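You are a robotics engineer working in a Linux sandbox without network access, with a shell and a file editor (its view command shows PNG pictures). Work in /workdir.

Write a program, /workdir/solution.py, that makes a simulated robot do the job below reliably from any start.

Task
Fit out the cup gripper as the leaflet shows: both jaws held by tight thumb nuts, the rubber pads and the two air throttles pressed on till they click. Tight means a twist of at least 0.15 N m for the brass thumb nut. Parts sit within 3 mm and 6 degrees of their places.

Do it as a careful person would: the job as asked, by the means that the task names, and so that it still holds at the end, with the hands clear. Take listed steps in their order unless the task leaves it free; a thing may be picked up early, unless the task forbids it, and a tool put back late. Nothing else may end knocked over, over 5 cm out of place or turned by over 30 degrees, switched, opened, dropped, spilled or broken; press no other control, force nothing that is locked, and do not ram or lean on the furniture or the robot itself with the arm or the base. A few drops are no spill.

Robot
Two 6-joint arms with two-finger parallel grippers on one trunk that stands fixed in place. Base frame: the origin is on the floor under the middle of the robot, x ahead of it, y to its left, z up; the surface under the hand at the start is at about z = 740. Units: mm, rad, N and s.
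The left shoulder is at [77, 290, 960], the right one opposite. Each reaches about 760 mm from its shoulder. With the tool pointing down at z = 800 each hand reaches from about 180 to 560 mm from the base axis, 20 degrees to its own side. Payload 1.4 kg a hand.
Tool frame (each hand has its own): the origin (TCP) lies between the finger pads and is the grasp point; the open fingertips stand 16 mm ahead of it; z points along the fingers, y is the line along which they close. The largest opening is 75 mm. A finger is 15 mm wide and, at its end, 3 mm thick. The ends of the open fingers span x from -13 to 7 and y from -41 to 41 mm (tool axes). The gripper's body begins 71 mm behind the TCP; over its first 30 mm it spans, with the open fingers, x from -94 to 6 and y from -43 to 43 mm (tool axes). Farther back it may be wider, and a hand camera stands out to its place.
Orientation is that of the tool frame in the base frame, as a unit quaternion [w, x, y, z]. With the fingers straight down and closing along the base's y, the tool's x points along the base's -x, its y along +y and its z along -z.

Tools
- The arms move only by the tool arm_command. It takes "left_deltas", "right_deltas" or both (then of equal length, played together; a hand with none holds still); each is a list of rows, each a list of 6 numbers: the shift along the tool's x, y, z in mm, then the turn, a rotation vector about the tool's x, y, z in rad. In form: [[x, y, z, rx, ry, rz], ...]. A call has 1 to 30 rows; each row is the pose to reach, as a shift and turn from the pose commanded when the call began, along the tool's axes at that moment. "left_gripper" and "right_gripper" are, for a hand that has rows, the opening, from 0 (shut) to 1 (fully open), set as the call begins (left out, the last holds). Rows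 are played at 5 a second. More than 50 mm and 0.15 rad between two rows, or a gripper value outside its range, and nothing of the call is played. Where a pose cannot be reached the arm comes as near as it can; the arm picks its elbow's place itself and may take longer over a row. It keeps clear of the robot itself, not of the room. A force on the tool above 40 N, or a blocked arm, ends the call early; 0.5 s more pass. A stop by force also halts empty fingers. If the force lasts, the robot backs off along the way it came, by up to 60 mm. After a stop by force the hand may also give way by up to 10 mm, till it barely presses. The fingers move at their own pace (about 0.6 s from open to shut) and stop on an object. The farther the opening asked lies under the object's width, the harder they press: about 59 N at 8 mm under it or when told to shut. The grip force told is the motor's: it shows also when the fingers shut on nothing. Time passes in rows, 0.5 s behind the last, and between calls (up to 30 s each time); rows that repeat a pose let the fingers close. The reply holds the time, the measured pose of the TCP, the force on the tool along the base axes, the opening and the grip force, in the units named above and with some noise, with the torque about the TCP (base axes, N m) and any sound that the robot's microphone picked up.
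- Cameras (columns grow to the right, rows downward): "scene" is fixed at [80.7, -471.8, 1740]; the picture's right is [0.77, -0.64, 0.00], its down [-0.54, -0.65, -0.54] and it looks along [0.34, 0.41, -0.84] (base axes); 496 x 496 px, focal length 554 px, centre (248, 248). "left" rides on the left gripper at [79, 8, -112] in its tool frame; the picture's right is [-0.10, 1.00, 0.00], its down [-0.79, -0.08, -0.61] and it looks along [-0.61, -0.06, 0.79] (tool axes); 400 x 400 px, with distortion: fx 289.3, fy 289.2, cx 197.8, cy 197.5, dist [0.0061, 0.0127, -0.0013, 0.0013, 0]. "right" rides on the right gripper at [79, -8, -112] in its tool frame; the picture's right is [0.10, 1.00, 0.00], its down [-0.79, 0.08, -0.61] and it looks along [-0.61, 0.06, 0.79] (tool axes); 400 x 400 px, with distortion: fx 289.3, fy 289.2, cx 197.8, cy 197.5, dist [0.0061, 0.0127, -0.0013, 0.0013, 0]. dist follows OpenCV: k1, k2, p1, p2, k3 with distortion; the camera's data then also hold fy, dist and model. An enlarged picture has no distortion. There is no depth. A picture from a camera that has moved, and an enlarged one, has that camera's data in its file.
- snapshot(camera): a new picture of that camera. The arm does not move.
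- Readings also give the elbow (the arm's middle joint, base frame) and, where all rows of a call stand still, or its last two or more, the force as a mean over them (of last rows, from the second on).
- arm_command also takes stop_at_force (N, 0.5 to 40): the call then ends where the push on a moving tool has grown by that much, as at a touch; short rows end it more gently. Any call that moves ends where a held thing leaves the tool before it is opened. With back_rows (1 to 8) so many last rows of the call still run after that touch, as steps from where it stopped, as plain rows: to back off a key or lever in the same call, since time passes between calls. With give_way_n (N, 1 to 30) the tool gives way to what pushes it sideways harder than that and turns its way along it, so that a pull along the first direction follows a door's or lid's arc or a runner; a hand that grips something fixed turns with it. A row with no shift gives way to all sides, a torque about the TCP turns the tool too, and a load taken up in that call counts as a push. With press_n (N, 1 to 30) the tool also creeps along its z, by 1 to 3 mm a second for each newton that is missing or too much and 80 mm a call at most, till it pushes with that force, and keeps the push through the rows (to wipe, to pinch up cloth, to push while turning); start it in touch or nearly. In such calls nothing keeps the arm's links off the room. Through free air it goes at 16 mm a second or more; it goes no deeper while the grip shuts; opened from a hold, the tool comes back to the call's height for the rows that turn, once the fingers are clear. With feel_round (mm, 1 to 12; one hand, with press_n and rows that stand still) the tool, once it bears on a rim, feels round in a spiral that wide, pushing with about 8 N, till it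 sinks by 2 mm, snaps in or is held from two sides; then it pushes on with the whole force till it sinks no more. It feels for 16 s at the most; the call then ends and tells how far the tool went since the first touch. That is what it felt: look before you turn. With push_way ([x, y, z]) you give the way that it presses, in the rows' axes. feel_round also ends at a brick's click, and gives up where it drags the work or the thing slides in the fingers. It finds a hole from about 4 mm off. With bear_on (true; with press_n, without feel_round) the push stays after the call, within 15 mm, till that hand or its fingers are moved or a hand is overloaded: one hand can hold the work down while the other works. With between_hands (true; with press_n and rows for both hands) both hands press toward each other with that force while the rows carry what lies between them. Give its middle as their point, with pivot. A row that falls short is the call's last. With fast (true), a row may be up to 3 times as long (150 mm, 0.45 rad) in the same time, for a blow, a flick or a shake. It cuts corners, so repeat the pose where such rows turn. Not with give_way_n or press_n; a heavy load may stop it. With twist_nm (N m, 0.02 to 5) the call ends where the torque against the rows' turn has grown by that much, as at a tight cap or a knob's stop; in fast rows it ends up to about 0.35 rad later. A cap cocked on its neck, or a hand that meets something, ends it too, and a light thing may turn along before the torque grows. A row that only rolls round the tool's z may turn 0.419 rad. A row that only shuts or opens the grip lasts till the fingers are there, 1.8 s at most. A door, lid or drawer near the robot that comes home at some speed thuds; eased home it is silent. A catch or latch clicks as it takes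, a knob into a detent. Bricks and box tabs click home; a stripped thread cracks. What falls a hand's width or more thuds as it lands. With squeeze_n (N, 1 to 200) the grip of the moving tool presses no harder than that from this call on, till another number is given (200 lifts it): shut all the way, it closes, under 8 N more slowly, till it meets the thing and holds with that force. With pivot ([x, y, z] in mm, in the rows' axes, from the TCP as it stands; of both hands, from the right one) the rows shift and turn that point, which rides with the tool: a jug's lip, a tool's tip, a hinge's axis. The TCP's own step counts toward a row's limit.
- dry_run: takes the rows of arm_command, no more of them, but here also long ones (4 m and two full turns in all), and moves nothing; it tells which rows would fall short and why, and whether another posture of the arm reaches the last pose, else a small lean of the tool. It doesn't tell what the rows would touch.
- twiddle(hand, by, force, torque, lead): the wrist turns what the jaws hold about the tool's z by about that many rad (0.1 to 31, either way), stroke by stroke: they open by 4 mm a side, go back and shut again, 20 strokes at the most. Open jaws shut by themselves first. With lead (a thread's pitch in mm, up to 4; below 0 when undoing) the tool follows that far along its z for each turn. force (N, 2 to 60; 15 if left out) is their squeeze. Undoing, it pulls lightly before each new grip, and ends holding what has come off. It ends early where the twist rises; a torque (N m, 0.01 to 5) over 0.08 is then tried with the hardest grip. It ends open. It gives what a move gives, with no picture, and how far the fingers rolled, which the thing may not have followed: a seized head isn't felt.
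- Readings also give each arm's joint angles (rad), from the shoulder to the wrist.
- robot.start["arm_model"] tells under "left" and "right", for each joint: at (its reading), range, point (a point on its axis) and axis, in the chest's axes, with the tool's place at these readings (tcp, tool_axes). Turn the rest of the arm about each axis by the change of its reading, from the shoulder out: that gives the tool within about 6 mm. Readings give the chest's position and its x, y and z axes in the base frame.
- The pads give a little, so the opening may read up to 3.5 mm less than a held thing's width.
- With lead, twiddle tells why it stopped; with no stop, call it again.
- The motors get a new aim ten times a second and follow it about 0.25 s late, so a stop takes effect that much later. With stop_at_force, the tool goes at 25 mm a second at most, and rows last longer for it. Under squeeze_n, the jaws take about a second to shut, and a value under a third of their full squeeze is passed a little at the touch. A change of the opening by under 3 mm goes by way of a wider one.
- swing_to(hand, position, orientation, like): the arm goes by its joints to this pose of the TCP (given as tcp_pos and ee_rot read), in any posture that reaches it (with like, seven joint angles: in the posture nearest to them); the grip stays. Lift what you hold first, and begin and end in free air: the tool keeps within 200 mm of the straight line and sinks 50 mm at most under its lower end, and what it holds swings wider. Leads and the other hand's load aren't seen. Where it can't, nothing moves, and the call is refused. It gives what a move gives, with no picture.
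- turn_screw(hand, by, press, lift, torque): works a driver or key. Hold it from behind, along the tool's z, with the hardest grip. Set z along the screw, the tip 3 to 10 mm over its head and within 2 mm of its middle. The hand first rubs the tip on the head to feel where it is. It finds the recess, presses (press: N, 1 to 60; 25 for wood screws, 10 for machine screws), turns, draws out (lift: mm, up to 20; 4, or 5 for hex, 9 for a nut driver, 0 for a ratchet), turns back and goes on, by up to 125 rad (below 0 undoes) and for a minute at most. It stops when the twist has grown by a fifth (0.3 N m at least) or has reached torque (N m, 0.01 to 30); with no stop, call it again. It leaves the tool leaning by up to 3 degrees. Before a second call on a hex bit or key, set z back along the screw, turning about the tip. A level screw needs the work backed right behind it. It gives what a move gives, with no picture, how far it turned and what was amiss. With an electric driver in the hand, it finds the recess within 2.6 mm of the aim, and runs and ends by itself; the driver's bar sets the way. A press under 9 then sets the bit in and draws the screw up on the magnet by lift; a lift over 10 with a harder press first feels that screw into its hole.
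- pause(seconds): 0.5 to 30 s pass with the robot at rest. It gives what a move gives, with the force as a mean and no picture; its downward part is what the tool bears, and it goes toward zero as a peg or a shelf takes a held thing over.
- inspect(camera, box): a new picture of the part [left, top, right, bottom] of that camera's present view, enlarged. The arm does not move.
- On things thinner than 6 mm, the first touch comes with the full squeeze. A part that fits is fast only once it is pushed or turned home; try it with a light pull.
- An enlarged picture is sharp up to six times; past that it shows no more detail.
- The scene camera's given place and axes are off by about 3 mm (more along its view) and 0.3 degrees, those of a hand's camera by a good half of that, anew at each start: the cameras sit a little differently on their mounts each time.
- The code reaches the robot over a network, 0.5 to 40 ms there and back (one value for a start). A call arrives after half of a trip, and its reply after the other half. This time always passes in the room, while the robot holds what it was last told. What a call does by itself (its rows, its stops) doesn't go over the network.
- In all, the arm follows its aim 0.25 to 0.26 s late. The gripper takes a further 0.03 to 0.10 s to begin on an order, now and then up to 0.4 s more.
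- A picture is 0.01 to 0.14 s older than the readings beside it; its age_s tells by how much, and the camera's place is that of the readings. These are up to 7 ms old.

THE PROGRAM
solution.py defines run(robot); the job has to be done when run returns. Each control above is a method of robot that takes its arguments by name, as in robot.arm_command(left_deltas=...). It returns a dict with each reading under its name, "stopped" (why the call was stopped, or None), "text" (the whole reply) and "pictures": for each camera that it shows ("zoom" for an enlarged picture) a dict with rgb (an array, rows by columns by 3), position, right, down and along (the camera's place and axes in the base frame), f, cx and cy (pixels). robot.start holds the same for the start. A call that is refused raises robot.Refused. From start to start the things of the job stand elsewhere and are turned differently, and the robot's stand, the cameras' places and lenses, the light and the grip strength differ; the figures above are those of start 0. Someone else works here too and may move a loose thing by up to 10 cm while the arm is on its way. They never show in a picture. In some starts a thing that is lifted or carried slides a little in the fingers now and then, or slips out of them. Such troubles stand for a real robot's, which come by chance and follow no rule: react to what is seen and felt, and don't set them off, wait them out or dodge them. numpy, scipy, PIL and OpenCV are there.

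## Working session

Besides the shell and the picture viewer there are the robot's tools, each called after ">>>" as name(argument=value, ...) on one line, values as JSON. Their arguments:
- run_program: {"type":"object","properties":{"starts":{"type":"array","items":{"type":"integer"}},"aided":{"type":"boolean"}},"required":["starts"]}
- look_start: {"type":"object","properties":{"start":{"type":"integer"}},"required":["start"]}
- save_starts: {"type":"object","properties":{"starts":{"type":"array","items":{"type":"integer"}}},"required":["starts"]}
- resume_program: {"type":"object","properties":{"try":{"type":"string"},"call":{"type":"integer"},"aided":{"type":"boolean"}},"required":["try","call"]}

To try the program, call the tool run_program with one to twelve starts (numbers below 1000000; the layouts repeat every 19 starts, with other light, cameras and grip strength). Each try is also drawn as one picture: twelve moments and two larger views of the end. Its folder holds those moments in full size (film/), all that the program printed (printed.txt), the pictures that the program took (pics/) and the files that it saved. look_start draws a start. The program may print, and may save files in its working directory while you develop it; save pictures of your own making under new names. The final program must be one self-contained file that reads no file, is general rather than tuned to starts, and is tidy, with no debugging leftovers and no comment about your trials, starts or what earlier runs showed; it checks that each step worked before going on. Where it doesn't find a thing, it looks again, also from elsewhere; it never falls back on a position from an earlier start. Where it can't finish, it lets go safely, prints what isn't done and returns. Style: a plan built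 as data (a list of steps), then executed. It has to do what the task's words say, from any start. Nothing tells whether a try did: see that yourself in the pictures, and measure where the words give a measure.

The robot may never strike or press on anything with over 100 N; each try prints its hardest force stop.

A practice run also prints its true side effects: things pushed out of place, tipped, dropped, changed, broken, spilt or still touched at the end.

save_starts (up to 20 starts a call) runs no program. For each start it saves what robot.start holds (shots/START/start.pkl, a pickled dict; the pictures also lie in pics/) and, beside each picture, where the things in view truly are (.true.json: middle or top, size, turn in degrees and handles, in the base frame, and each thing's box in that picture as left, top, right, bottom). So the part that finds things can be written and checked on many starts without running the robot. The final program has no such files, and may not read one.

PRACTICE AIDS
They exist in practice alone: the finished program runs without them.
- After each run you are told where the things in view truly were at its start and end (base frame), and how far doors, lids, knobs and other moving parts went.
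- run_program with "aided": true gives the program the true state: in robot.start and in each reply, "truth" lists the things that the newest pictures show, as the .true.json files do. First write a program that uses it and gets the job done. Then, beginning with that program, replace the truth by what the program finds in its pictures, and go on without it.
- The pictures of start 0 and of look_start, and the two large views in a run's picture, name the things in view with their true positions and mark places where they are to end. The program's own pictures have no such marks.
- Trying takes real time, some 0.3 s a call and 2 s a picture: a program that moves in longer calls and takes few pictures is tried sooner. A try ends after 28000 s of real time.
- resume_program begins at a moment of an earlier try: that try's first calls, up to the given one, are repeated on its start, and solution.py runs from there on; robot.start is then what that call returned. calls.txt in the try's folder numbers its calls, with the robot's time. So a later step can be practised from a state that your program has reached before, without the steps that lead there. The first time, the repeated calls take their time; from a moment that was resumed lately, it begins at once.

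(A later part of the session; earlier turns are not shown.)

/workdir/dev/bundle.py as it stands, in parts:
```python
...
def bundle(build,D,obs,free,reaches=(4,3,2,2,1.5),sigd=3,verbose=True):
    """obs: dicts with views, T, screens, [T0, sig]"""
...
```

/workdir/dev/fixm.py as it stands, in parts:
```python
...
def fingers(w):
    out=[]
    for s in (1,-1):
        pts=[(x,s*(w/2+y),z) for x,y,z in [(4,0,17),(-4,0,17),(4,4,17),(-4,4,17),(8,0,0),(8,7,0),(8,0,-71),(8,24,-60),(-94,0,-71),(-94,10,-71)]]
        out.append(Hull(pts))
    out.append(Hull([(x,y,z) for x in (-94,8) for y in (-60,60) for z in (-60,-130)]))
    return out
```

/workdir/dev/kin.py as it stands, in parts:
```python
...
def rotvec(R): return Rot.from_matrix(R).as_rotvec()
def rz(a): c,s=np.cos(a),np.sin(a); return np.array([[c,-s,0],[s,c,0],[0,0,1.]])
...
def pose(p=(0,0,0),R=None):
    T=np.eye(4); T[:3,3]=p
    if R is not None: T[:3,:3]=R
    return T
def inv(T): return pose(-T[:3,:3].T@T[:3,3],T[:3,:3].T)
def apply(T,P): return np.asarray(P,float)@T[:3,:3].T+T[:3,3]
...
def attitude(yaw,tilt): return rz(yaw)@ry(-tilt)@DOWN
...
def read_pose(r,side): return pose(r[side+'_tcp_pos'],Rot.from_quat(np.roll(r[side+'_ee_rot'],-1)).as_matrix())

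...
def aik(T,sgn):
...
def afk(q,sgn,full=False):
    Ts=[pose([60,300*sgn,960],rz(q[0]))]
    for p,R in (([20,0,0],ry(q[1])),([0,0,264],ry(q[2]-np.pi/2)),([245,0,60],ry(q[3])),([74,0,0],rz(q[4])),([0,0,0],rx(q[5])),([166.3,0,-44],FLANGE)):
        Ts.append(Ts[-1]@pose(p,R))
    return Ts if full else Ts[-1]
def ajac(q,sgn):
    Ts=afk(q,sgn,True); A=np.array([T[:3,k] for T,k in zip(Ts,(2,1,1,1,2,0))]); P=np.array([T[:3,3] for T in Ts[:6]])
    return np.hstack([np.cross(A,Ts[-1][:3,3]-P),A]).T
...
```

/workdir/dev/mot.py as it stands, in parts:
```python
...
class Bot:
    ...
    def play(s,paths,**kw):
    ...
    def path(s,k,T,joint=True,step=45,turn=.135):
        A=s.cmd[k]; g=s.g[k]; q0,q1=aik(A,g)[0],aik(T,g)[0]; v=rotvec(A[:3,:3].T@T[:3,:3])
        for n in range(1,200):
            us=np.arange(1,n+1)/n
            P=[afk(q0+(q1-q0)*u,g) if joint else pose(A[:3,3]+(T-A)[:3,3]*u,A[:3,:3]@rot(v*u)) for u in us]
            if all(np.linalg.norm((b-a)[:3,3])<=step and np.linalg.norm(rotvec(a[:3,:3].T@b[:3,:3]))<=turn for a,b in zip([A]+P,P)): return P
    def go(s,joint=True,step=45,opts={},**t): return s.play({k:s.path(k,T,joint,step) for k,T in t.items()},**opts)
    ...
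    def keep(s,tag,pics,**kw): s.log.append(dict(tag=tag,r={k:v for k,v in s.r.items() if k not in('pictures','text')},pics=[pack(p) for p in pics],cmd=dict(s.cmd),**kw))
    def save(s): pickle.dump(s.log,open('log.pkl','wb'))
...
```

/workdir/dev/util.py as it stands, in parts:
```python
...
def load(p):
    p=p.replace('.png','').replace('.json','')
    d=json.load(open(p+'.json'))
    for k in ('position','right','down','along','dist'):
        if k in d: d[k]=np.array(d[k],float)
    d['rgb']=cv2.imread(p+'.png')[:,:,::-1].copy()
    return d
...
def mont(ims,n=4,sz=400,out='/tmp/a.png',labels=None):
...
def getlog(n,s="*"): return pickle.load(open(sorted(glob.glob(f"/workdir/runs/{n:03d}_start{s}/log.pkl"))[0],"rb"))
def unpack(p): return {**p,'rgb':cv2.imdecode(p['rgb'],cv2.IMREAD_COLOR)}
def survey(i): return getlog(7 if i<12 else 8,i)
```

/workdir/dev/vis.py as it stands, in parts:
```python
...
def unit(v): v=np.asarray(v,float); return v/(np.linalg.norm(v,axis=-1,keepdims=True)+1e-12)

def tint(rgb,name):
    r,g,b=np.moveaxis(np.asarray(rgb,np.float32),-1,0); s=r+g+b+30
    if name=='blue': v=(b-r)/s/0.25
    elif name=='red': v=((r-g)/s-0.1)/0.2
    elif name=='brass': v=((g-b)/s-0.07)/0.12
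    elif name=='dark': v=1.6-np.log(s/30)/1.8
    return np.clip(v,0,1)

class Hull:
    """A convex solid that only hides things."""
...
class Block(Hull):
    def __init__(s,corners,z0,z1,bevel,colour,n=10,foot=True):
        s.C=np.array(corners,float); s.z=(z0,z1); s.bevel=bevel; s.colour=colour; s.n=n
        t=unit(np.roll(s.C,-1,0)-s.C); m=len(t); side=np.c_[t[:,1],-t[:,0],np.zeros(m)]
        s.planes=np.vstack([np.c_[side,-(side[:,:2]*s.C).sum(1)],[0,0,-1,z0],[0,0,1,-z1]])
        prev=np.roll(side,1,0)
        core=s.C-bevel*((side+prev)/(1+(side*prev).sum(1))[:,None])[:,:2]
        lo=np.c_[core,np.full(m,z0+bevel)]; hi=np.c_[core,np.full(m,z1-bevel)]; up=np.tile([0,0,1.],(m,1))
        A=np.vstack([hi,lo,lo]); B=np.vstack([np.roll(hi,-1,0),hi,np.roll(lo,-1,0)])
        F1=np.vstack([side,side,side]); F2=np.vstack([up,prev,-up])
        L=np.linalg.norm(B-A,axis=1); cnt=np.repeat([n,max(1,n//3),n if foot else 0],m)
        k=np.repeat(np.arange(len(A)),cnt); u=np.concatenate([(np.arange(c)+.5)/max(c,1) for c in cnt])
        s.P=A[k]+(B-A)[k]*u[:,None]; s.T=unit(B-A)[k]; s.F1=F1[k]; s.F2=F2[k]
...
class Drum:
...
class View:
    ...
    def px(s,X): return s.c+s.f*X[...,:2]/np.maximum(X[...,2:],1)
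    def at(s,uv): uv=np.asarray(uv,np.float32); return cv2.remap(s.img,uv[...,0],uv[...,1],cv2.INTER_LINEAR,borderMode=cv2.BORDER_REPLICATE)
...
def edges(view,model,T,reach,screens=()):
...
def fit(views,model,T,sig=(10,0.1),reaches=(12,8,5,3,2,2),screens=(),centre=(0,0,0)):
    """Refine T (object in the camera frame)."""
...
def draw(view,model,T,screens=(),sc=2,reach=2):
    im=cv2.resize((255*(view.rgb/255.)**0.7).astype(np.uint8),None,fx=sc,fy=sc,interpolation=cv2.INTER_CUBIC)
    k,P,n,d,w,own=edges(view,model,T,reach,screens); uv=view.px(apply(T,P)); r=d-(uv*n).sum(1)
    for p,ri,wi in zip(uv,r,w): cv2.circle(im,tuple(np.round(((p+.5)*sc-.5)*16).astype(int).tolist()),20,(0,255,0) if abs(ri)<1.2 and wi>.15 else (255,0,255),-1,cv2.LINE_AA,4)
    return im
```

View /tmp/a.png

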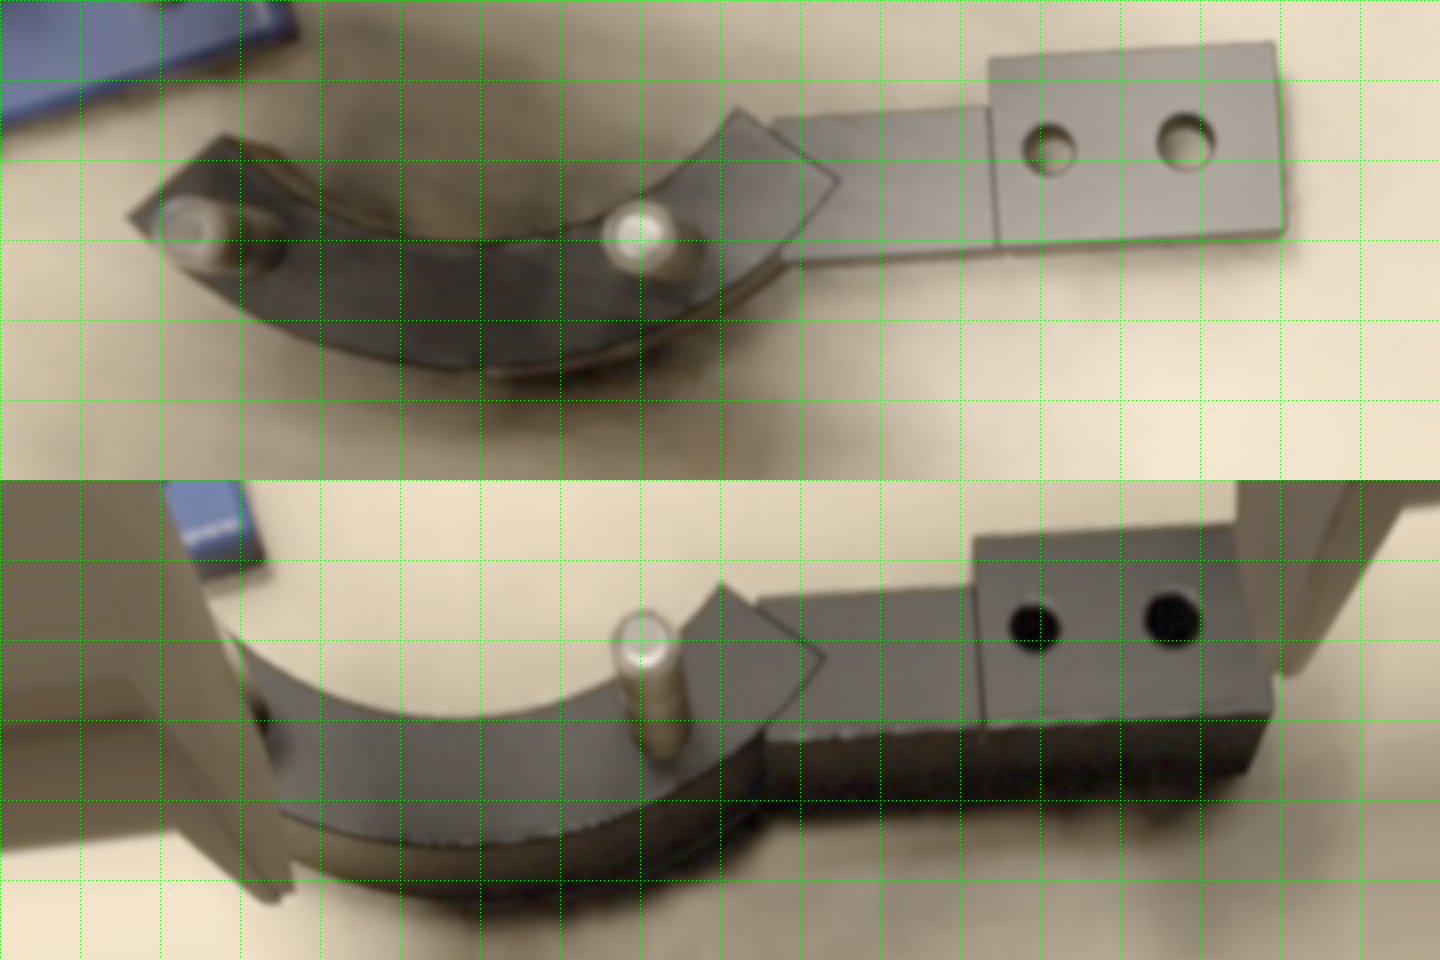

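```bash
cd /workdir; python3 - <<'E'
s=open('dev/vis.py').read()
s=s.replace("L=np.linalg.norm(B-A,axis=1); cnt=np.repeat([n,max(1,n//3),n if foot else 0],m)","n=np.broadcast_to(n,m); cnt=np.r_[n,4*(n*np.roll(n,1)>0),n*foot]")
s=s.replace("elif name=='dark': v=1.6-np.log(s/30)/1.8","elif name=='dark': return -np.log(s/30)/1.2")
open('dev/vis.py','w').write(s)
E
cat >> dev/fixm.py <<'E'
J0=dict(x0=-24,x1=12,w=12,h=14,n0=-6,n1=12,cx=-88,cy=-33,r0=41,r1=57,a0=52,a1=-47,p0x=-63,p0y=9,p1x=-113,p1y=9,pr=4,pz=30,pb=1.5,dow=-17,hr=3.6,dr=3.3,b=.3)
def jaw(d,s):
    g=type('D',(),d)
    def blk(C,n):
        C=np.array(C)*[1,s]
        if s<0: C=C[::-1]; n=np.roll(n[::-1],-1)
        return Block(C,0,g.h,g.b,'dark',n)
    M=[blk([(g.x0,-g.w),(g.x1,-g.w),(g.x1,g.w),(g.x0,g.w),(g.x0,g.n0)],[10,8,10,0,2]),blk([(-50,g.n0),(g.x0,g.n0),(g.x0,g.n1),(-52,g.n1)],[8,0,8,0])]
    a=np.radians(np.linspace(g.a1,g.a0,13)); at=lambda r,a:(g.cx+r*np.sin(a),g.cy+r*np.cos(a))
    for i in range(12): M.append(blk([at(g.r0,a[i]),at(g.r0,a[i+1]),at(g.r1,a[i+1]),at(g.r1,a[i])],[2,0,2,5*(i==0)]))
    M+=[Drum(x,s*y,g.pr,g.h,g.pz,g.pb,'any',16,'ts') for x,y in ((g.p0x,g.p0y),(g.p1x,g.p1y))]
    M+=[Drum(0,0,g.hr,g.h,g.h,0,'any',16,'o'),Drum(g.dow,0,g.dr,g.h,g.h,0,'any',16,'o')]
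    return M
P0=dict(r=10,h=25,b=1.5,b0=.5)
def pad(d):
    g=type('D',(),d); return [Drum(0,0,g.r,12,g.h,g.b,'red',48,'ts'),Drum(0,0,g.r,0,14,g.b0,'red',48,'fs')]
N0=dict(r=10.7,z0=3,h=14,rb=9,hr=3.3)
def nut(d):
    g=type('D',(),d); return [Drum(0,0,g.r,g.z0,g.h,0,'brass',64),Drum(0,0,g.rb,0,g.z0,0,None),Drum(0,0,g.hr,g.h,g.h,0,'any',24,'o')]
T0=dict(r=9,h=20.5,b=1.2,r2=7.2,h2=25.5,r3=5,z3=29.5,h3=35,b0=.3)
def thr(d,c):
    g=type('D',(),d); return [Drum(0,0,g.r,10,g.h,g.b,c,40,'ts'),Drum(0,0,g.r,0,11,g.b0,c,48,'fs'),Drum(0,0,g.r2,g.h,g.h2,.8,'any',16,'ts'),Drum(0,0,2,g.h2,g.z3,0,None),Drum(0,0,g.r3,g.z3,g.h3,.8,'any',20,'ts')]
E
cat > /tmp/t.py <<'E'
import sys; sys.path.insert(0,'dev')
from util import *; from fixm import *; from bundle import *
L=getlog(9); ims=[]
for name,build,D,F,fixed in (('right gripper jaw',lambda d:jaw(d,-1),J0,pose([410,144,740],rz(np.radians(165)))@pose([59,7,0]),['dow','b']),('left gripper jaw',lambda d:jaw(d,1),J0,pose([423,-113,740],rz(np.radians(-11)))@pose([59,-7,0]),['dow','b']),
    ('rubber grip pad',pad,P0,None,['r']),('brass thumb nut',nut,N0,None,['r','h']),('red air throttle',lambda d:thr(d,'red'),T0,None,['r']),('blue air throttle',lambda d:thr(d,'blue'),T0,None,['r'])):
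    obs=[]; M=build(D)
    for l in L:
        if l['tag']!=name: continue
        vs=[View(unpack(p)) for p in l['pics']]; G=F if F is not None else pose([*l['c'][:2],740]); A=inv(vs[0].T)@G
        sc=[(fingers(75),inv(vs[0].T)@read_pose(l['r'],l['side']))]
        T=fit(vs[:1],M,A,(10,.03),(20,14,10,6,4,3),sc)[0]; T,q,n,C=fit(vs[1:],M,T,(10,.03),(10,8,6,4,3),sc)
        obs.append(dict(views=vs[1:],T=T,screens=sc,T0=A,sig=[20,20,20,.05,.05,.05]))
    if 'jaw' in name: fixed=['x1','x0','b','cy']
    D=bundle(build,D,obs,[k for k in D if k not in fixed],(8,6,5,4,4,3,3,2,2,2),verbose=False); M=build(D)
    print(name,{k:round(float(v),2) for k,v in D.items()})
    for o in obs: E=inv(o['T0'])@o['T']; print('   ',E[:3,3],np.degrees(rotvec(E[:3,:3])))
    ims+=[draw(o['views'][0],M,o['T'],o['screens'])[::-1,::-1] for o in obs[1::2][:3] +obs[2:3]*('jaw' not in name)*('air' not in name)]
mont(ims,4,390)
E
python3 /tmp/t.py
```

```text
right gripper jaw {'x0': -24.0, 'x1': 12.0, 'w': 11.92, 'h': 13.79, 'n0': -5.79, 'n1': 12.0, 'cx': -86.64, 'cy': -33.0, 'r0': 40.31, 'r1': 56.46, 'a0': 51.9, 'a1': -51.62, 'p0x': -63.74, 'p0y': 9.71, 'p1x': -114.86, 'p1y': 6.29, 'pr': 4.05, 'pz': 30.39, 'pb': 2.27, 'dow': -17.09, 'hr': 3.52, 'dr': 3.08, 'b': 0.3}
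    [-5.27  1.41 -3.47] [-4.43  4.59  2.89]
    [-0.91  4.89  2.71] [-1.18  0.63  3.37]
    [-3.82  6.15  2.12] [-0.12  1.58  3.74]
    [-3.16  8.24  4.41] [1.81 2.43 3.57]
    [-3.19  0.38  4.92] [0.91 0.37 3.76]
    [-3.17  4.1   7.79] [2.01 1.3  3.49]
left gripper jaw {'x0': -24.0, 'x1': 12.0, 'w': 11.86, 'h': 13.83, 'n0': -5.73, 'n1': 11.98, 'cx': -87.04, 'cy': -33.0, 'r0': 40.47, 'r1': 56.65, 'a0': 51.48, 'a1': -51.83, 'p0x': -63.94, 'p0y': 9.68, 'p1x': -115.41, 'p1y': 6.32, 'pr': 4.06, 'pz': 30.38, 'pb': 2.25, 'dow': -17.12, 'hr': 3.34, 'dr': 2.88, 'b': 0.3}
    [-0.39 -1.4  -2.42] [ 0.3   0.33 -1.32]
    [ 2.41 -2.06 -1.05] [-0.3  -0.28 -1.86]
    [ 2.36  0.08 -3.22] [-0.29  0.82 -1.39]
    [ 2.41 -1.93 -1.12] [ 0.45  0.07 -1.38]
    [ 4.59 -1.39 -2.78] [ 0.32  0.53 -1.49]
rubber grip pad {'r': 10.0, 'h': 26.21, 'b': 2.58, 'b0': 0.47}
    [2.68 4.09 1.12] [ 0.24 -2.14  0.03]
    [2.62 4.62 3.04] [-0.62 -0.9  -0.  ]
    [2.4  5.31 5.1 ] [-1.22 -0.95 -0.05]
brass thumb nut {'r': 10.7, 'z0': 3.36, 'h': 14.0, 'rb': 9.0, 'hr': 3.31}
    [-1.64 -3.78  1.66] [ 0.57  0.87 -0.  ]
    [-1.8  -2.58  1.77] [ 0.42  1.62 -0.  ]
    [-2.15 -2.37  1.48] [ 0.55  0.93 -0.  ]
red air throttle {'r': 9.0, 'h': 19.15, 'b': 0.37, 'r2': 7.08, 'h2': 26.21, 'r3': 5.03, 'z3': 29.5, 'h3': 35.29, 'b0': -0.19}
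    [ 3.21 -1.15 -0.64] [ 0.16  1.15 -0.02]
    [ 3.51 -0.53  0.98] [ 0.68 -0.18  0.02]
blue air throttle {'r': 9.0, 'h': 19.09, 'b': 0.27, 'r2': 7.16, 'h2': 26.14, 'r3': 5.08, 'z3': 29.5, 'h3': 35.44, 'b0': -1.15}
    [ 4.07 -4.05 -2.97] [ 0.11  0.65 -0.  ]
    [ 4.68 -5.06 -1.84] [ 0.   -0.23  0.06]
    [ 5.28 -4.45 -0.46] [-0.16 -1.39  0.07]
```

View /tmp/a.png

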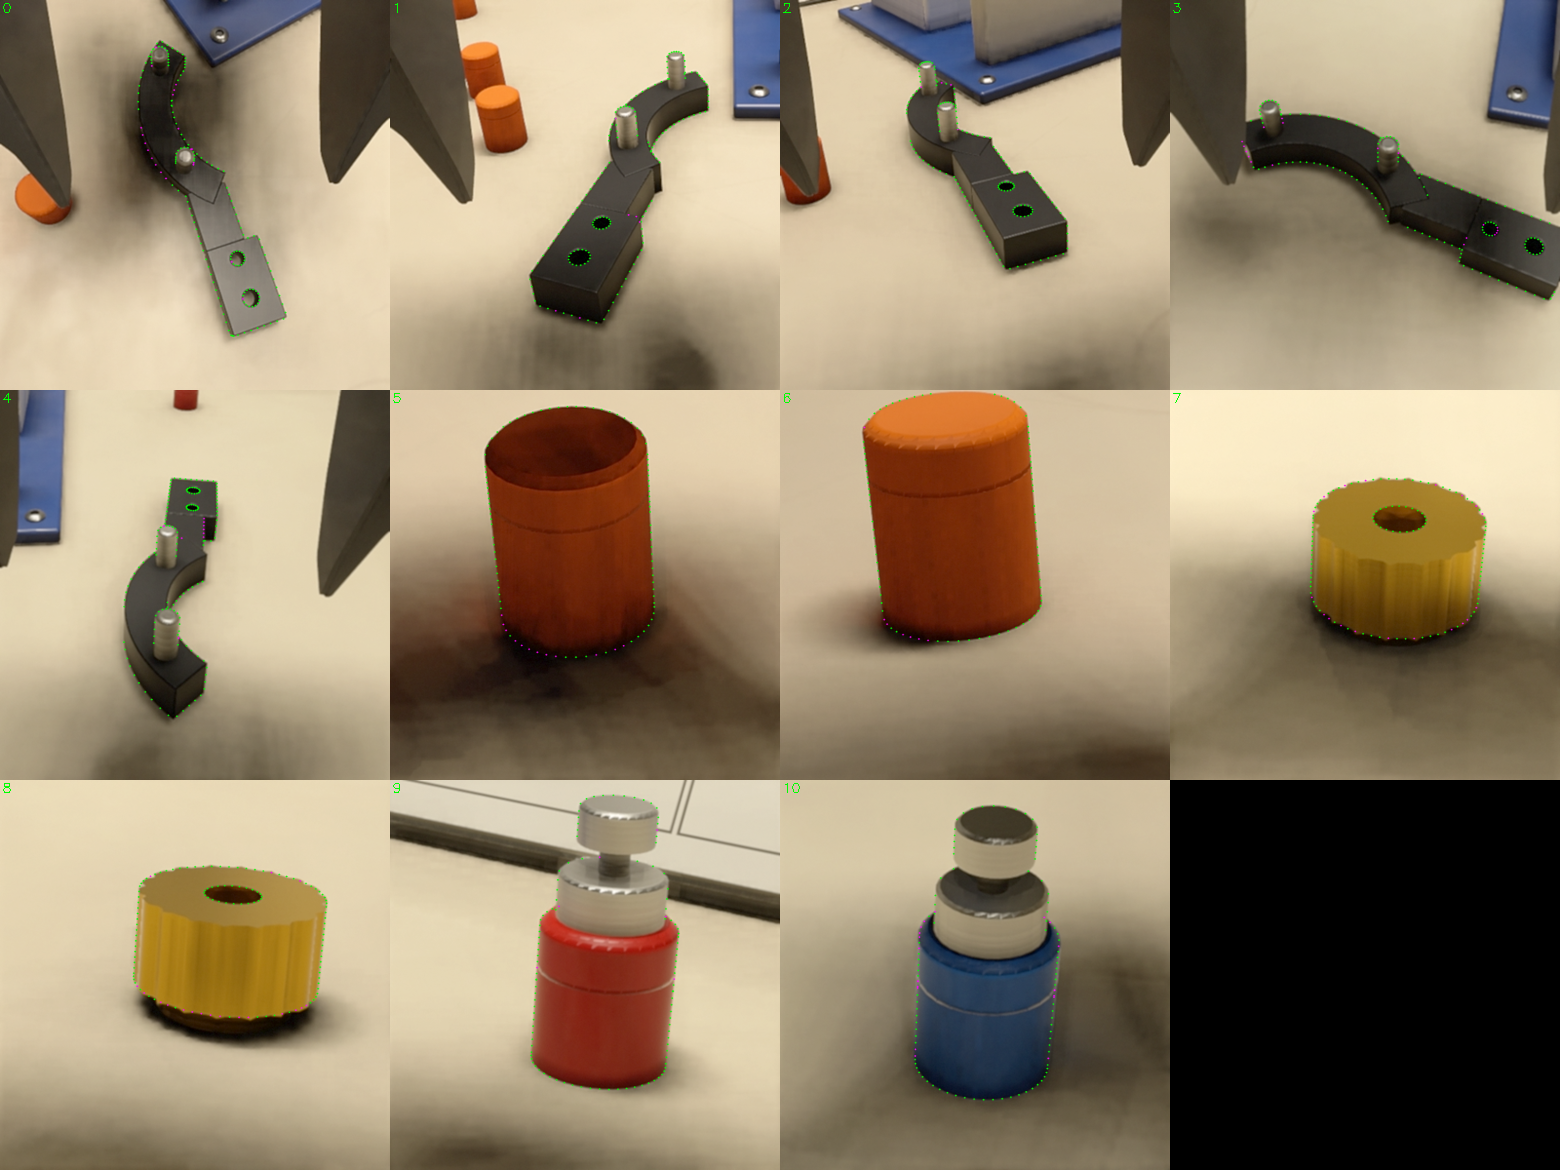

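```bash
cd /workdir; cat >> dev/fixm.py <<'E'
class Loft(Hull):
    def __init__(s,lo,hi,n,tip,colour='dark'):
        A,B=np.array(lo,float),np.array(hi,float); Hull.__init__(s,np.vstack([A,B])); s.colour=colour; s.bevel=0
        F=unit(np.cross(np.roll(A,-1,0)-A,B-A)); F*=np.sign(((A-np.vstack([A,B]).mean(0))*F).sum(1))[:,None]
        E=[(A[i],B[i],F[i],F[i-1],n) for i in range(4)]+[(A[i],A[(i+1)%4],F[i],np.array([0,0,1.]),tip) for i in range(4)]
        s.P,s.T,s.F1,s.F2=map(np.array,zip(*[(a+(b-a)*(k+.5)/m,unit(b-a),f1,f2) for a,b,f1,f2,m in E for k in range(m)]))
    outline=Block.outline
G0=dict(z0=16,a0=-6.5,i0=.5,o0=3.7,a1=-18,i1=0,o1=6.2,a2=-30.5,i2=.7,o2=8,a3=-47,i3=2.2,o3=15.2,xf=7)
def fing(d,w=75):
    S=[(d['z0'],0),(3,1),(-11,2),(-30,3)]; M=[]
    for s in (1,-1):
        R=[[(x,s*(w/2+y),z) for x,y in ((d[f'a{k}'],d[f'i{k}']),(d['xf'],d[f'i{k}']),(d['xf'],d[f'o{k}']),(d[f'a{k}'],d[f'o{k}']))] for z,k in S]
        M+=[Loft(R[k],R[k+1],10,4*(k==0)) for k in range(3)]
    return M
E
cat > /tmp/t.py <<'E'
import sys; sys.path.insert(0,'dev')
from util import *; from fixm import *; from bundle import *
obs=[]; M=fing(G0)
for i in range(19):
    L=survey(i)
    for k in ('left','right'):
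        ls=[l for l in L if l['tag']==k]; vs=[View(unpack(p)) for l in ls for p in l['pics']]
        A=inv(vs[0].T)@read_pose(ls[0]['r'],k)
        T=fit(vs[:2],M,A,(2.5,.003),(10,8,6,4,3))[0]
        obs.append(dict(views=vs,T=T,T0=A,sig=[2,2,2,.003,.003,.003],screens=[]))
D=bundle(fing,G0,obs,[k for k in G0 if k not in('z0','xf')],(4,3,3,2,2,2),sigd=.1); print({k:round(float(v),2) for k,v in D.items()}); M=fing(D)
E=np.array([np.r_[(inv(o['T0'])@o['T'])[:3,3],np.degrees(rotvec((inv(o['T0'])@o['T'])[:3,:3]))] for o in obs]); print(E.mean(0),E.std(0))
print('single view',np.std([(inv(o['T'])@fit(o['views'][:1],M,o['T0'],(2.5,.003),(10,8,6,4,3,2,2))[0])[:3,3] for o in obs],0))
ims=[draw(o['views'][3],M,o['T']) for o in obs[:2]]
for l in sorted(getlog(9)[-8:],key=lambda l:l['side']):
    vs=[View(unpack(p)) for p in l['pics']]; A=inv(vs[0].T)@read_pose(l['r'],l['side']); w=l['r'][l['side']+'_width']; m=fing(D,w)
    T,q,n,C=fit(vs,m,A,(2.5,.003),(10,8,6,4,3,2,2)); print(l['side'],w,(inv(A)@T)[:3,3],round(q,2))
    if 15<w<25: ims.append(draw(vs[1],m,T))
mont(ims,4,390)
# part scale
Df,ob=pickle.load(open('/tmp/b1.pkl','rb')); LL=getlog(6,1)+getlog(6,20)
from scipy.optimize import least_squares
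for name,build,d,c in (('pad',pad,dict(r=10,h=26.21,b=2.58,b0=.47),(555,205)),('pad',pad,dict(r=10,h=26.21,b=2.58,b0=.47),(601,230)),('nut',nut,{**N0,'z0':3.36},(557,-77)),('red',lambda d:thr(d,'red'),dict(r=9,h=19.15,b=.37,r2=7.1,h2=26.2,r3=5.05,z3=29.5,h3=35.3,b0=0),(692,-177))):
    X=np.array([c[0]-558.,c[1]-69,-7.5]); s=1; VV=[]
    for o,l in zip(ob,LL):
        if o['tag']=='scene': continue
        T=o['T'].copy(); T[:3,3]*=1.0085
        for p in l[2][:2]: v=View(p); VV.append((v,T,[(fingers(75),inv(v.T)@read_pose(o['r'],o['tag']))]))
    for reach in (6,4,3,2,2,2):
        m=build({k:x*s for k,x in d.items()}); EE=[(v,T,edges(v,m,T@pose(X),reach,sc)) for v,T,sc in VV]
        f=lambda x:np.concatenate([(e[3]-(v.px(apply(T,X+x[:3]+e[1]*(1+x[3])))*e[2]).sum(1))*e[4] for v,T,e in EE])
        x=least_squares(f,np.zeros(4),loss='cauchy',f_scale=reach*.3).x; X=X+x[:3]; s*=1+x[3]
    print(name,X,s)
E
python3 /tmp/t.py
```

```text
4 18294 0.76 0.7
3 18356 0.193 0.3
3 18411 0.128 0.17
2 18388 0.125 0.06
2 18388 0.127 0.01
2 18382 0.128 0.0
{'z0': 16.0, 'a0': -5.59, 'i0': 0.44, 'o0': 3.07, 'a1': -17.74, 'i1': 0.71, 'o1': 5.36, 'a2': -30.2, 'i2': 1.45, 'o2': 7.88, 'a3': -46.88, 'i3': 2.52, 'o3': 15.73, 'xf': 7.0}
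[-1.56 -0.13 -0.64  0.01 -0.07 -0.01] [1.88 1.34 2.03 0.09 0.07 0.1 ]
single view [0.02 0.03 0.06]
left 75.0 [-1.14 -0.64 -3.87] 0.95
left 45.0 [-1.25 -0.65 -2.49] 0.99
left 21.2 [-3.16 -0.94  1.14] 0.99
left 0.1 [-10.22  -1.7    7.27] 0.49
right 74.9 [-1.16 -1.99 -1.41] 0.98
right 44.9 [-1.57 -1.96 -0.21] 1.0
right 21.1 [-3.39 -1.92  2.87] 1.0
right 0.0 [-1.11 -0.74 -1.41] 0.25
pad [ -7.51 135.28  -6.72] 0.9669084584879234
pad [ 38.36 160.5   -6.83] 0.9661891755903909
nut [  -5.02 -147.03   -7.1 ] 1.002188283691174
red [ 129.22 -246.49   -6.38] 0.9688949824327249
```

View /tmp/a.png

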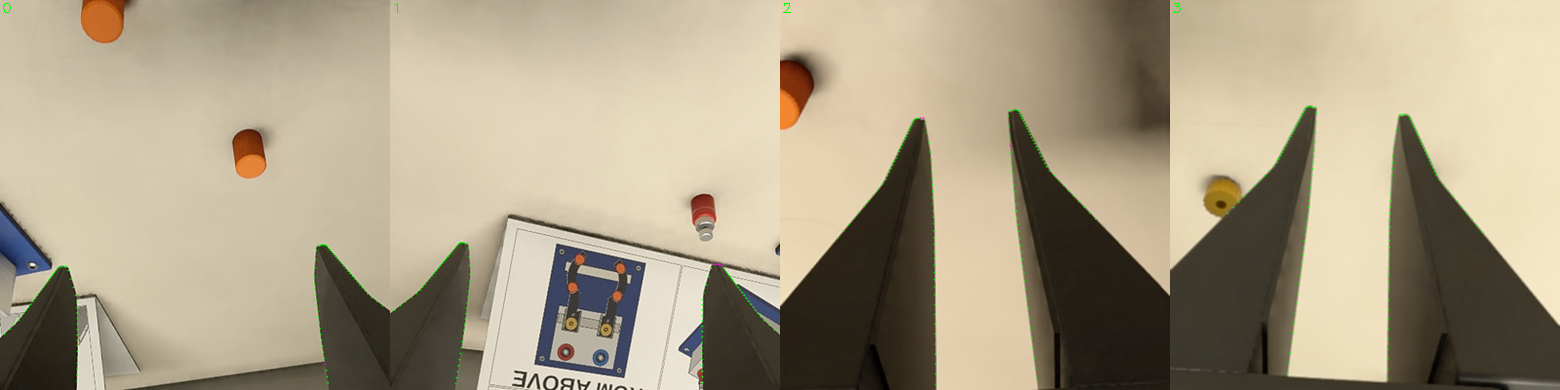

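```bash
cd /workdir; cat > /tmp/e.py <<'E'
def run(robot):
    b=Bot(robot); rng=np.random.default_rng(1); k='right'
    np.set_printoptions(precision=1,suppress=True,linewidth=200)
    b.go(left=pose([250,450,980],attitude(.6,0)))
    T0=pose([640,-330,830],attitude(0,.55)); b.go(right=T0,opts=dict(right_gripper=0))
    def err(): 
        T=read_pose(b.r,k); return np.r_[(T-b.cmd[k])[:3,3],1000*(aik(T,-1)[0]-aik(b.cmd[k],-1)[0])]
    for name,amps in (('plain',[0,0]),('d1',[8,-6,4,-3,2,-1,0]),('d2',[8,8,-6,-6,4.5,4.5,-3,-3,2,2,0]),('d3',[12,-10,8,-6.5,5,-4,3,-2,0])):
        E=[]
        for i in range(7):
            T=T0.copy(); T[:3,3]+=rng.normal(0,5,3); q=aik(T,-1)[0]
            b.play({k:[afk(q+a*1e-3*np.array([1,1,-1,1,1,1]),-1) for a in amps]}); E.append(err())
        print(name,np.mean(E,0),np.std(E,0))
    T=pose([640,-330,775],attitude(0,.55)); b.go(right=T)
    for z in (768,764,761,758,755,752,746,740,732,746,752,758,764):
        T=T.copy(); T[2,3]=z; b.play({k:[T]*4}); b.keep('press',[])
        print(z,err(),b.r.get('right_mean force'),b.r['right_torque'])
    T=pose([640,-330,800],attitude(0,1.2)); b.go(right=T)
    for z in (795,785,775,768):
        T=T.copy(); T[2,3]=z; b.play({k:[T]*3})
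        print('cam',z,err()[:3],b.r.get('right_mean force'),apply(read_pose(b.r,k),[87,-8,-123]))
    b.go(right=T0)
    for w,o in ((.45,{}),(.3,{}),(.45,{}),(0,dict(squeeze_n=30)),(.45,{})):
        t=b.r['clock']; b.play({k:[T0]},right_gripper=w,**o); print(w,b.r['right_width'],b.r['right_grasp_force'],round(b.r['clock']-t,1))
    for fast in (False,True):
        for y in (.6,-.6):
            t=b.r['clock']; b.play({k:b.path(k,pose([600,-330,830],attitude(y,.55)),False,130 if fast else 45,.4 if fast else .14)},fast=fast); print(fast,round(b.r['clock']-t,1),err())
    b.go(right=pose([740,-330,830],attitude(0,.3)),joint=False); print([l for l in b.r['text'].split('\n') if not l.startswith(('left_','right_','chest'))],[x for x in b.r if not x.startswith(('left_','right_'))],aik(read_pose(b.r,k),-1))
    b.save()
E
cat dev/kin.py dev/mot.py /tmp/e.py > solution.py
cat > /tmp/t.py <<'E'
import sys; sys.path.insert(0,'dev')
from util import *; from fixm import *
D={'z0': 16.0, 'a0': -5.59, 'i0': 0.44, 'o0': 3.07, 'a1': -17.74, 'i1': 0.71, 'o1': 5.36, 'a2': -30.2, 'i2': 1.45, 'o2': 7.88, 'a3': -46.88, 'i3': 2.52, 'o3': 15.73, 'xf': 7.0}
for dw in (-.8,-1.2,-1.6):
  for l in sorted(getlog(9)[-8:-2],key=lambda l:l['side']):
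    vs=[View(unpack(p)) for p in l['pics']]; A=inv(vs[0].T)@read_pose(l['r'],l['side']); w=l['r'][l['side']+'_width']; m=fing(D,w+dw)
    T,q,n,C=fit(vs,m,A,(2.5,.003),(10,8,6,4,3,2,2)); print((inv(A)@T)[:3,3],end='')
  print()
E
python3 /tmp/t.py
```

```text
[-0.36 -0.54 -5.31][ 0.03 -0.5  -4.78][-0.42 -0.61 -3.53][-0.37 -2.06 -2.87][-0.28 -2.07 -2.56][-0.74 -2.14 -1.69]
[ 0.04 -0.49 -6.03][ 0.67 -0.42 -5.95][ 0.87 -0.46 -5.76][ 0.02 -2.1  -3.6 ][ 0.36 -2.12 -3.72][ 0.54 -2.25 -3.94]
[ 0.43 -0.44 -6.76][ 1.31 -0.36 -7.12][ 2.15 -0.31 -8.  ][ 0.41 -2.14 -4.34][ 1.01 -2.18 -4.93][ 1.81 -2.35 -6.2 ]
```

>>> run_program(starts=[5], aided=true)

```text
start 5: the program ran to its end; ended at 98 s after 60 calls; force stops 2, the hardest at 40 N; side effects: none; picture: runs/010_start5/film.png
truly, at the start (base frame, mm): left gripper jaw middle [429.0, -68.0, 755.0], turned -160.0 degrees; right gripper jaw middle [343.0, 197.0, 755.0], turned 28.0 degrees; brass thumb nut middle [439.0, -204.0, 747.0], turned -23.0 degrees; brass thumb nut middle [440.0, -312.0, 747.0], turned -23.0 degrees; rubber grip pad middle [481.0, 288.0, 752.0], turned -14.0 degrees; rubber grip pad middle [433.0, 209.0, 752.0], turned 39.0 degrees; rubber grip pad middle [602.0, 286.0, 752.0], turned 4.0 degrees; rubber grip pad middle [525.0, 270.0, 752.0], turned -128.0 degrees; blue air throttle middle [506.0, -280.0, 757.0], turned -76.0 degrees; red air throttle middle [556.0, -167.0, 757.0], turned 122.0 degrees
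truly, at the end (base frame, mm): left gripper jaw middle [429.0, -68.0, 755.0], turned -160.0 degrees; right gripper jaw middle [343.0, 197.0, 755.0], turned 28.0 degrees; brass thumb nut middle [439.0, -204.0, 747.0], turned -23.0 degrees; rubber grip pad middle [481.0, 288.0, 752.0], turned -14.0 degrees; rubber grip pad middle [433.0, 209.0, 752.0], turned 39.0 degrees; rubber grip pad middle [602.0, 286.0, 752.0], turned 4.0 degrees; rubber grip pad middle [525.0, 270.0, 752.0], turned -128.0 degrees; blue air throttle middle [506.0, -280.0, 757.0], turned -76.0 degrees; red air throttle middle [556.0, -167.0, 757.0], turned 122.0 degrees
  -0.8   7.4  -1.4  -9.6 -10.3  15.    1.5  -3. ] [-1.29, -0.4, 2.62] [0.02, 0.03, 0.03]
755 [  1.7  -1.1  10.2  -1.3 -14.9 -11.6  21.4  -0.4  -3.5] [-2.05, -0.13, 3.84] [0.01, -0.02, 0.0]
752 [  1.7  -0.9  12.8  -1.  -19.9 -12.5  27.4  -0.6  -3.1] [-3.58, -0.31, 3.89] [-0.02, 0.05, 0.01]
746 [  1.7  -1.3  18.3  -1.7 -30.6 -14.5  40.1  -0.2  -3.8] [-4.23, -0.62, 6.67] [0.0, 0.08, 0.02]
740 [  1.6  -1.5  23.9  -2.1 -42.3 -14.7  52.   -0.   -4.1] [-6.04, 0.18, 8.27] [0.0, 0.06, 0.0]
732 [  1.7  -1.5  31.1  -2.1 -57.  -15.8  67.8  -0.6  -2.2] [-6.41, 0.05, 10.84] [0.01, 0.17, 0.03]
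746 [  1.9  -1.   18.5  -1.1 -30.  -16.4  41.4  -1.1  -1.3] [-2.03, -0.09, 5.5] [0.0, 0.13, 0.03]
752 [  1.8  -0.9  13.   -0.9 -19.8 -13.6  28.3  -1.2  -1.2] [-0.82, -0.23, 3.93] [0.03, 0.1, -0.03]
758 [  1.7  -1.1   7.5  -1.3  -9.8 -10.3  15.   -1.   -1.5] [1.48, -0.33, 2.04] [0.01, 0.06, 0.03]
764 [ 1.6 -1.3  2.  -1.7 -0.2 -6.2  1.4 -0.8 -1.9] [0.94, -0.14, 0.05] [0.01, 0.01, 0.02]
STOP stopped in row 4 (right hand): the force on the tool passed its limit at 40 N (the readings are from after the stop); the commanded pose is now the measured one
cam 795 [ 10.5  -2.6 -27.5] [-0.46, -0.16, 2.4] [ 503.  -340.4  798.3]
cam 785 [ 10.1  -2.7 -18. ] [0.61, 0.06, 5.41] [ 502.2 -340.6  795.6]
cam 775 [ 9.6 -2.7 -8.8] [-1.04, 0.4, 8.2] [ 501.2 -340.2  792.6]
cam 768 [ 9.2 -2.8 -2.3] [-2.47, 0.3, 9.84] [ 500.6 -340.7  790.5]
0.45 33.7 0.1 0.9
0.3 22.7 0.0 1.0
STOP stopped in row 1 (right hand): the force on the tool passed its limit at 40 N (the readings are from after the stop); the commanded pose is now the measured one
0.45 34.0 0.0 1.1
0 0.0 45.1 1.9
0.45 33.8 0.1 1.0
False 1.5 [  49.8    9.2  -35.7   20.8  244.6 -304.1    2.6   13.3   13.2]
False 2.3 [  54.3    8.5  -30.3   11.4  224.5 -276.6  -27.9   12.7   -4. ]
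True 1.4 [  54.6    9.5  -28.2   23.5  229.3 -295.7  -17.8    7.5   15.8]
True 1.4 [  55.9    8.7  -28.1   11.4  228.  -291.6  -18.4   12.8    0.4]
['clock: 98.1', 'right hand out of reach, approached as far as the arm can: row 1 (row 1: the arm is stretched; short by 5.0 mm and 0.017 rad)', "right joints allow a turn about the tool's z of: [1.571, 0.0]", 'stops so far: 2, the hardest at 40 N'] ['stopped', 'text', 'clock', 'right hand out of reach, approached as far as the arm can', "right joints allow a turn about the tool's z of", 'chest position', 'chest axes', 'stops so far', 'truth', 'pictures'] (array([ 0. ,  1.4,  0.4,  0.9, -0.2,  0.4]), np.float64(515.2743232455714))
```

```bash
cd /workdir; head -12 runs/010*/printed.txt
```

```text
plain [-0.2 -0.2 -0.8 -0.4  0.6  1.9 -2.   0.1  1.1] [2.  0.7 5.3 1.5 9.2 5.2 5.1 1.9 1.6]
d1 [-0.1 -0.  -0.9 -0.2  3.  -2.9  2.2  0.   1.6] [0.7 0.5 2.4 1.  3.9 6.5 4.8 2.3 1.2]
d2 [-0.3 -0.4 -0.9 -0.9  2.5 -1.9  2.1  0.7  0.1] [0.5 0.6 1.8 0.7 1.8 6.8 5.6 1.8 2.2]
d3 [-0.2 -0.1 -1.  -0.2  1.6  0.6 -0.7 -0.1  0.3] [0.4 0.5 1.1 1.  2.3 3.6 2.6 1.8 1.2]
768 [ 1.4 -1.2  4.2 -2.2 -6.6 -1.9  1.8  2.1 -3.6] [0.09, -0.31, 1.08] [0.02, -0.02, 0.03]
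764 [  1.   -1.4   2.7  -2.5  -0.5 -10.    9.5   1.9  -4.1] [0.02, 0.05, 0.59] [-0.01, 0.03, 0.0]
761 [ 1.6 -0.8  4.7 -1.4 -5.1 -7.8  8.   1.5 -3. ] [-2.05, 0.02, 1.28] [0.06, 0.03, 0.05]
758 [  1.7  -0.8   7.4  -1.4  -9.6 -10.3  15.    1.5  -3. ] [-1.29, -0.4, 2.62] [0.02, 0.03, 0.03]
755 [  1.7  -1.1  10.2  -1.3 -14.9 -11.6  21.4  -0.4  -3.5] [-2.05, -0.13, 3.84] [0.01, -0.02, 0.0]
752 [  1.7  -0.9  12.8  -1.  -19.9 -12.5  27.4  -0.6  -3.1] [-3.58, -0.31, 3.89] [-0.02, 0.05, 0.01]
746 [  1.7  -1.3  18.3  -1.7 -30.6 -14.5  40.1  -0.2  -3.8] [-4.23, -0.62, 6.67] [0.0, 0.08, 0.02]
740 [  1.6  -1.5  23.9  -2.1 -42.3 -14.7  52.   -0.   -4.1] [-6.04, 0.18, 8.27] [0.0, 0.06, 0.0]
```

```bash
cd /workdir; cat > /tmp/e.py <<'E'
def run(robot):
    b=Bot(robot); k='right'
    np.set_printoptions(precision=1,suppress=True,linewidth=200)
    b.go(left=pose([250,450,980],attitude(.6,0)))
    T0=pose([615,-420,830],attitude(-.2,.6)); b.go(right=T0,step=30,opts=dict(right_gripper=0))
    q0=aik(T0,-1)[0]; K=np.array([80,80,80,10,10,10.])*1000
    for a in list(np.arange(0,16,2))+list(np.arange(16,-16,-2))+list(np.arange(-16,12,2)):
        b.play({k:[afk(q0+a*1e-3*np.array([1,1,-1,1,1,1]),-1)]*2}); b.keep('ramp',[])
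    T=pose([615,-420,762],attitude(-.2,.6)); b.go(right=T,step=8); b.r=robot.pause(seconds=.5)
    R=read_pose(b.r,k); q=aik(R,-1)[0]; J=ajac(q,-1); arm=R[:3,:3]@[7,0,15]
    for F in (3,8,15,22,30,36,15,3,0):
        f=np.array([0,0,-F]); aim=q+J.T@np.r_[f,np.cross(arm,f)]/K
        b.play({k:b.path(k,afk(aim,-1),True,12)+[afk(aim,-1)]*3}); N=read_pose(b.r,k)
        print(F,(b.cmd[k]-R)[:3,3],(N-R)[:3,3],np.degrees(rotvec(N[:3,:3]@R[:3,:3].T)),b.r.get('right_mean force'),b.r['clock'])
        if b.r['stopped']: b.cmd[k]=N; break
    b.go(right=T0,step=15)
    for turn,fast in ((.14,False),(.22,True),(.3,True),(.4,True)):
        for y0,y1 in ((0,.6),(.6,-.6),(-.6,.6),(.6,0)):
            n=int(np.ceil(abs(y1-y0)*1.5/turn)); u=np.arange(1,n+1)/n; u=u*u*(3-2*u); t=b.r['clock']
            b.play({k:[pose(T0[:3,3],attitude(-.2+y0+(y1-y0)*x,.6)) for x in u]},fast=fast); N=read_pose(b.r,k)
            if y0*y1: print(turn,n,round(b.r['clock']-t,1),(N-b.cmd[k])[:3,3],round(aik(N,-1)[1]))
            if b.r['stopped']: b.cmd[k]=N; b.go(right=pose(T0[:3,3],attitude(-.2+y1,.6)))
    b.save()
E
cat dev/kin.py dev/mot.py /tmp/e.py > solution.py
```

```text
(no output)
```

>>> run_program(starts=[5,8], aided=true)

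```text
start 5: the program ran to its end; ended at 82 s after 63 calls; force stops 0; side effects: none; picture: runs/011_start5/film.png
truly, at the start (base frame, mm): left gripper jaw middle [429.0, -68.0, 755.0], turned -160.0 degrees; right gripper jaw middle [343.0, 197.0, 755.0], turned 28.0 degrees; brass thumb nut middle [439.0, -204.0, 747.0], turned -23.0 degrees; brass thumb nut middle [440.0, -312.0, 747.0], turned -23.0 degrees; rubber grip pad middle [481.0, 288.0, 752.0], turned -14.0 degrees; rubber grip pad middle [433.0, 209.0, 752.0], turned 39.0 degrees; rubber grip pad middle [602.0, 286.0, 752.0], turned 4.0 degrees; rubber grip pad middle [525.0, 270.0, 752.0], turned -128.0 degrees; blue air throttle middle [506.0, -280.0, 757.0], turned -76.0 degrees; red air throttle middle [556.0, -167.0, 757.0], turned 122.0 degrees
truly, at the end (base frame, mm): left gripper jaw middle [429.0, -68.0, 755.0], turned -160.0 degrees; right gripper jaw middle [343.0, 197.0, 755.0], turned 28.0 degrees; brass thumb nut middle [439.0, -204.0, 747.0], turned -23.0 degrees; brass thumb nut middle [440.0, -312.0, 747.0], turned -23.0 degrees; rubber grip pad middle [481.0, 288.0, 752.0], turned -14.0 degrees; rubber grip pad middle [433.0, 209.0, 752.0], turned 39.0 degrees; rubber grip pad middle [602.0, 286.0, 752.0], turned 4.0 degrees; rubber grip pad middle [525.0, 270.0, 752.0], turned -128.0 degrees; blue air throttle middle [506.0, -280.0, 757.0], turned -76.0 degrees; red air throttle middle [556.0, -167.0, 757.0], turned 122.0 degrees
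3 [-15.    3.2 -18. ] [-0.4  0.4 -0.7] [ 0.   0.1 -0.1] [1.39, -0.29, 2.19] 45.1
8 [-41.6   8.8 -45.8] [-0.9  0.  -2.8] [ 0.2  0.3 -0.1] [2.54, 0.09, 7.47] 47.0
15 [-81.3  17.3 -79.7] [-3.4  0.8 -6.1] [-0.1  0.8 -0.2] [1.02, -0.1, 13.08] 49.2
STOP stopped in row 8 (right hand): the arm was blocked (hand on something outside); the commanded pose is now the measured one
22 [-123.3   26.2 -107.6] [ 4.5 -0.9  1.2] [-0.6 -1.3 -0.1] [1.63, -0.18, 18.54] 51.8
0.14 13 3.1 [-6.8 -0.8 -8.9] 477
0.14 13 3.1 [ -7.4   1.5 -10. ] 479
0.22 9 2.3 [ -7.8  -0.3 -10.1] 477
0.22 9 2.4 [ -7.6   1.5 -10.2] 478
0.3 6 1.7 [-6.8 -0.6 -8.1] 478
0.3 6 1.8 [ -7.    1.8 -10.7] 479
0.4 5 1.6 [-7.  -1.9 -9.5] 477
0.4 5 1.5 [ -7.5   1.4 -10. ] 478

start 8: the program ran to its end; ended at 84 s after 63 calls; force stops 0; side effects: none; picture: runs/011_start8/film.png
truly, at the start (base frame, mm): left gripper jaw middle [397.0, -128.0, 755.0], turned -62.0 degrees; right gripper jaw middle [567.0, 137.0, 755.0], turned -83.0 degrees; brass thumb nut middle [483.0, -226.0, 747.0], turned -29.0 degrees; brass thumb nut middle [528.0, -287.0, 747.0], turned -61.0 degrees; rubber grip pad middle [488.0, 297.0, 752.0], turned 77.0 degrees; rubber grip pad middle [438.0, 143.0, 752.0], turned -150.0 degrees; rubber grip pad middle [657.0, 322.0, 752.0], turned -72.0 degrees; rubber grip pad middle [436.0, 258.0, 752.0], turned 17.0 degrees; blue air throttle middle [617.0, -195.0, 757.0], turned 33.0 degrees; red air throttle middle [574.0, -322.0, 757.0], turned 90.0 degrees
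truly, at the end (base frame, mm): left gripper jaw middle [397.0, -128.0, 755.0], turned -62.0 degrees; right gripper jaw middle [567.0, 137.0, 755.0], turned -83.0 degrees; brass thumb nut middle [483.0, -226.0, 747.0], turned -29.0 degrees; brass thumb nut middle [528.0, -287.0, 747.0], turned -61.0 degrees; rubber grip pad middle [488.0, 297.0, 752.0], turned 77.0 degrees; rubber grip pad middle [438.0, 143.0, 752.0], turned -150.0 degrees; rubber grip pad middle [657.0, 322.0, 752.0], turned -72.0 degrees; rubber grip pad middle [436.0, 258.0, 752.0], turned 17.0 degrees; blue air throttle middle [617.0, -195.0, 757.0], turned 33.0 degrees; red air throttle middle [574.0, -322.0, 757.0], turned 90.0 degrees
3 [-15.    3.2 -18. ] [-13.1   2.8 -12.6] [0.7 3.3 0.1] [-0.67, 0.37, 0.57] 45.9
8 [-41.5   8.9 -45.6] [-16.6   3.8 -17. ] [0.9 3.9 0. ] [-0.27, 0.09, 5.96] 47.8
15 [-81.2  17.4 -79.4] [-18.1   4.2 -18.2] [ 1.   4.5 -0.1] [-1.67, 0.48, 12.73] 50.0
STOP stopped in row 8 (right hand): the arm was blocked (hand on something outside); the commanded pose is now the measured one
22 [-123.2   26.4 -107.3] [-11.1   2.7 -14.5] [0.6 2.8 0.2] [-1.38, 0.41, 20.22] 52.6
0.14 13 3.2 [-6.9  2.2 -4.6] 478
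0.14 13 3.1 [-6.5  2.4 -4.4] 479
0.22 9 2.4 [-8.5 -0.2 -4.2] 476
0.22 9 2.3 [-7.   2.1 -3.7] 478
0.3 6 2.0 [-6.8  0.8 -4. ] 478
0.3 6 1.7 [-7.4  3.3 -5.4] 477
0.4 5 1.5 [-6.9 -0.2 -2.6] 477
0.4 5 1.6 [-7.8  2.8 -4.1] 477
```

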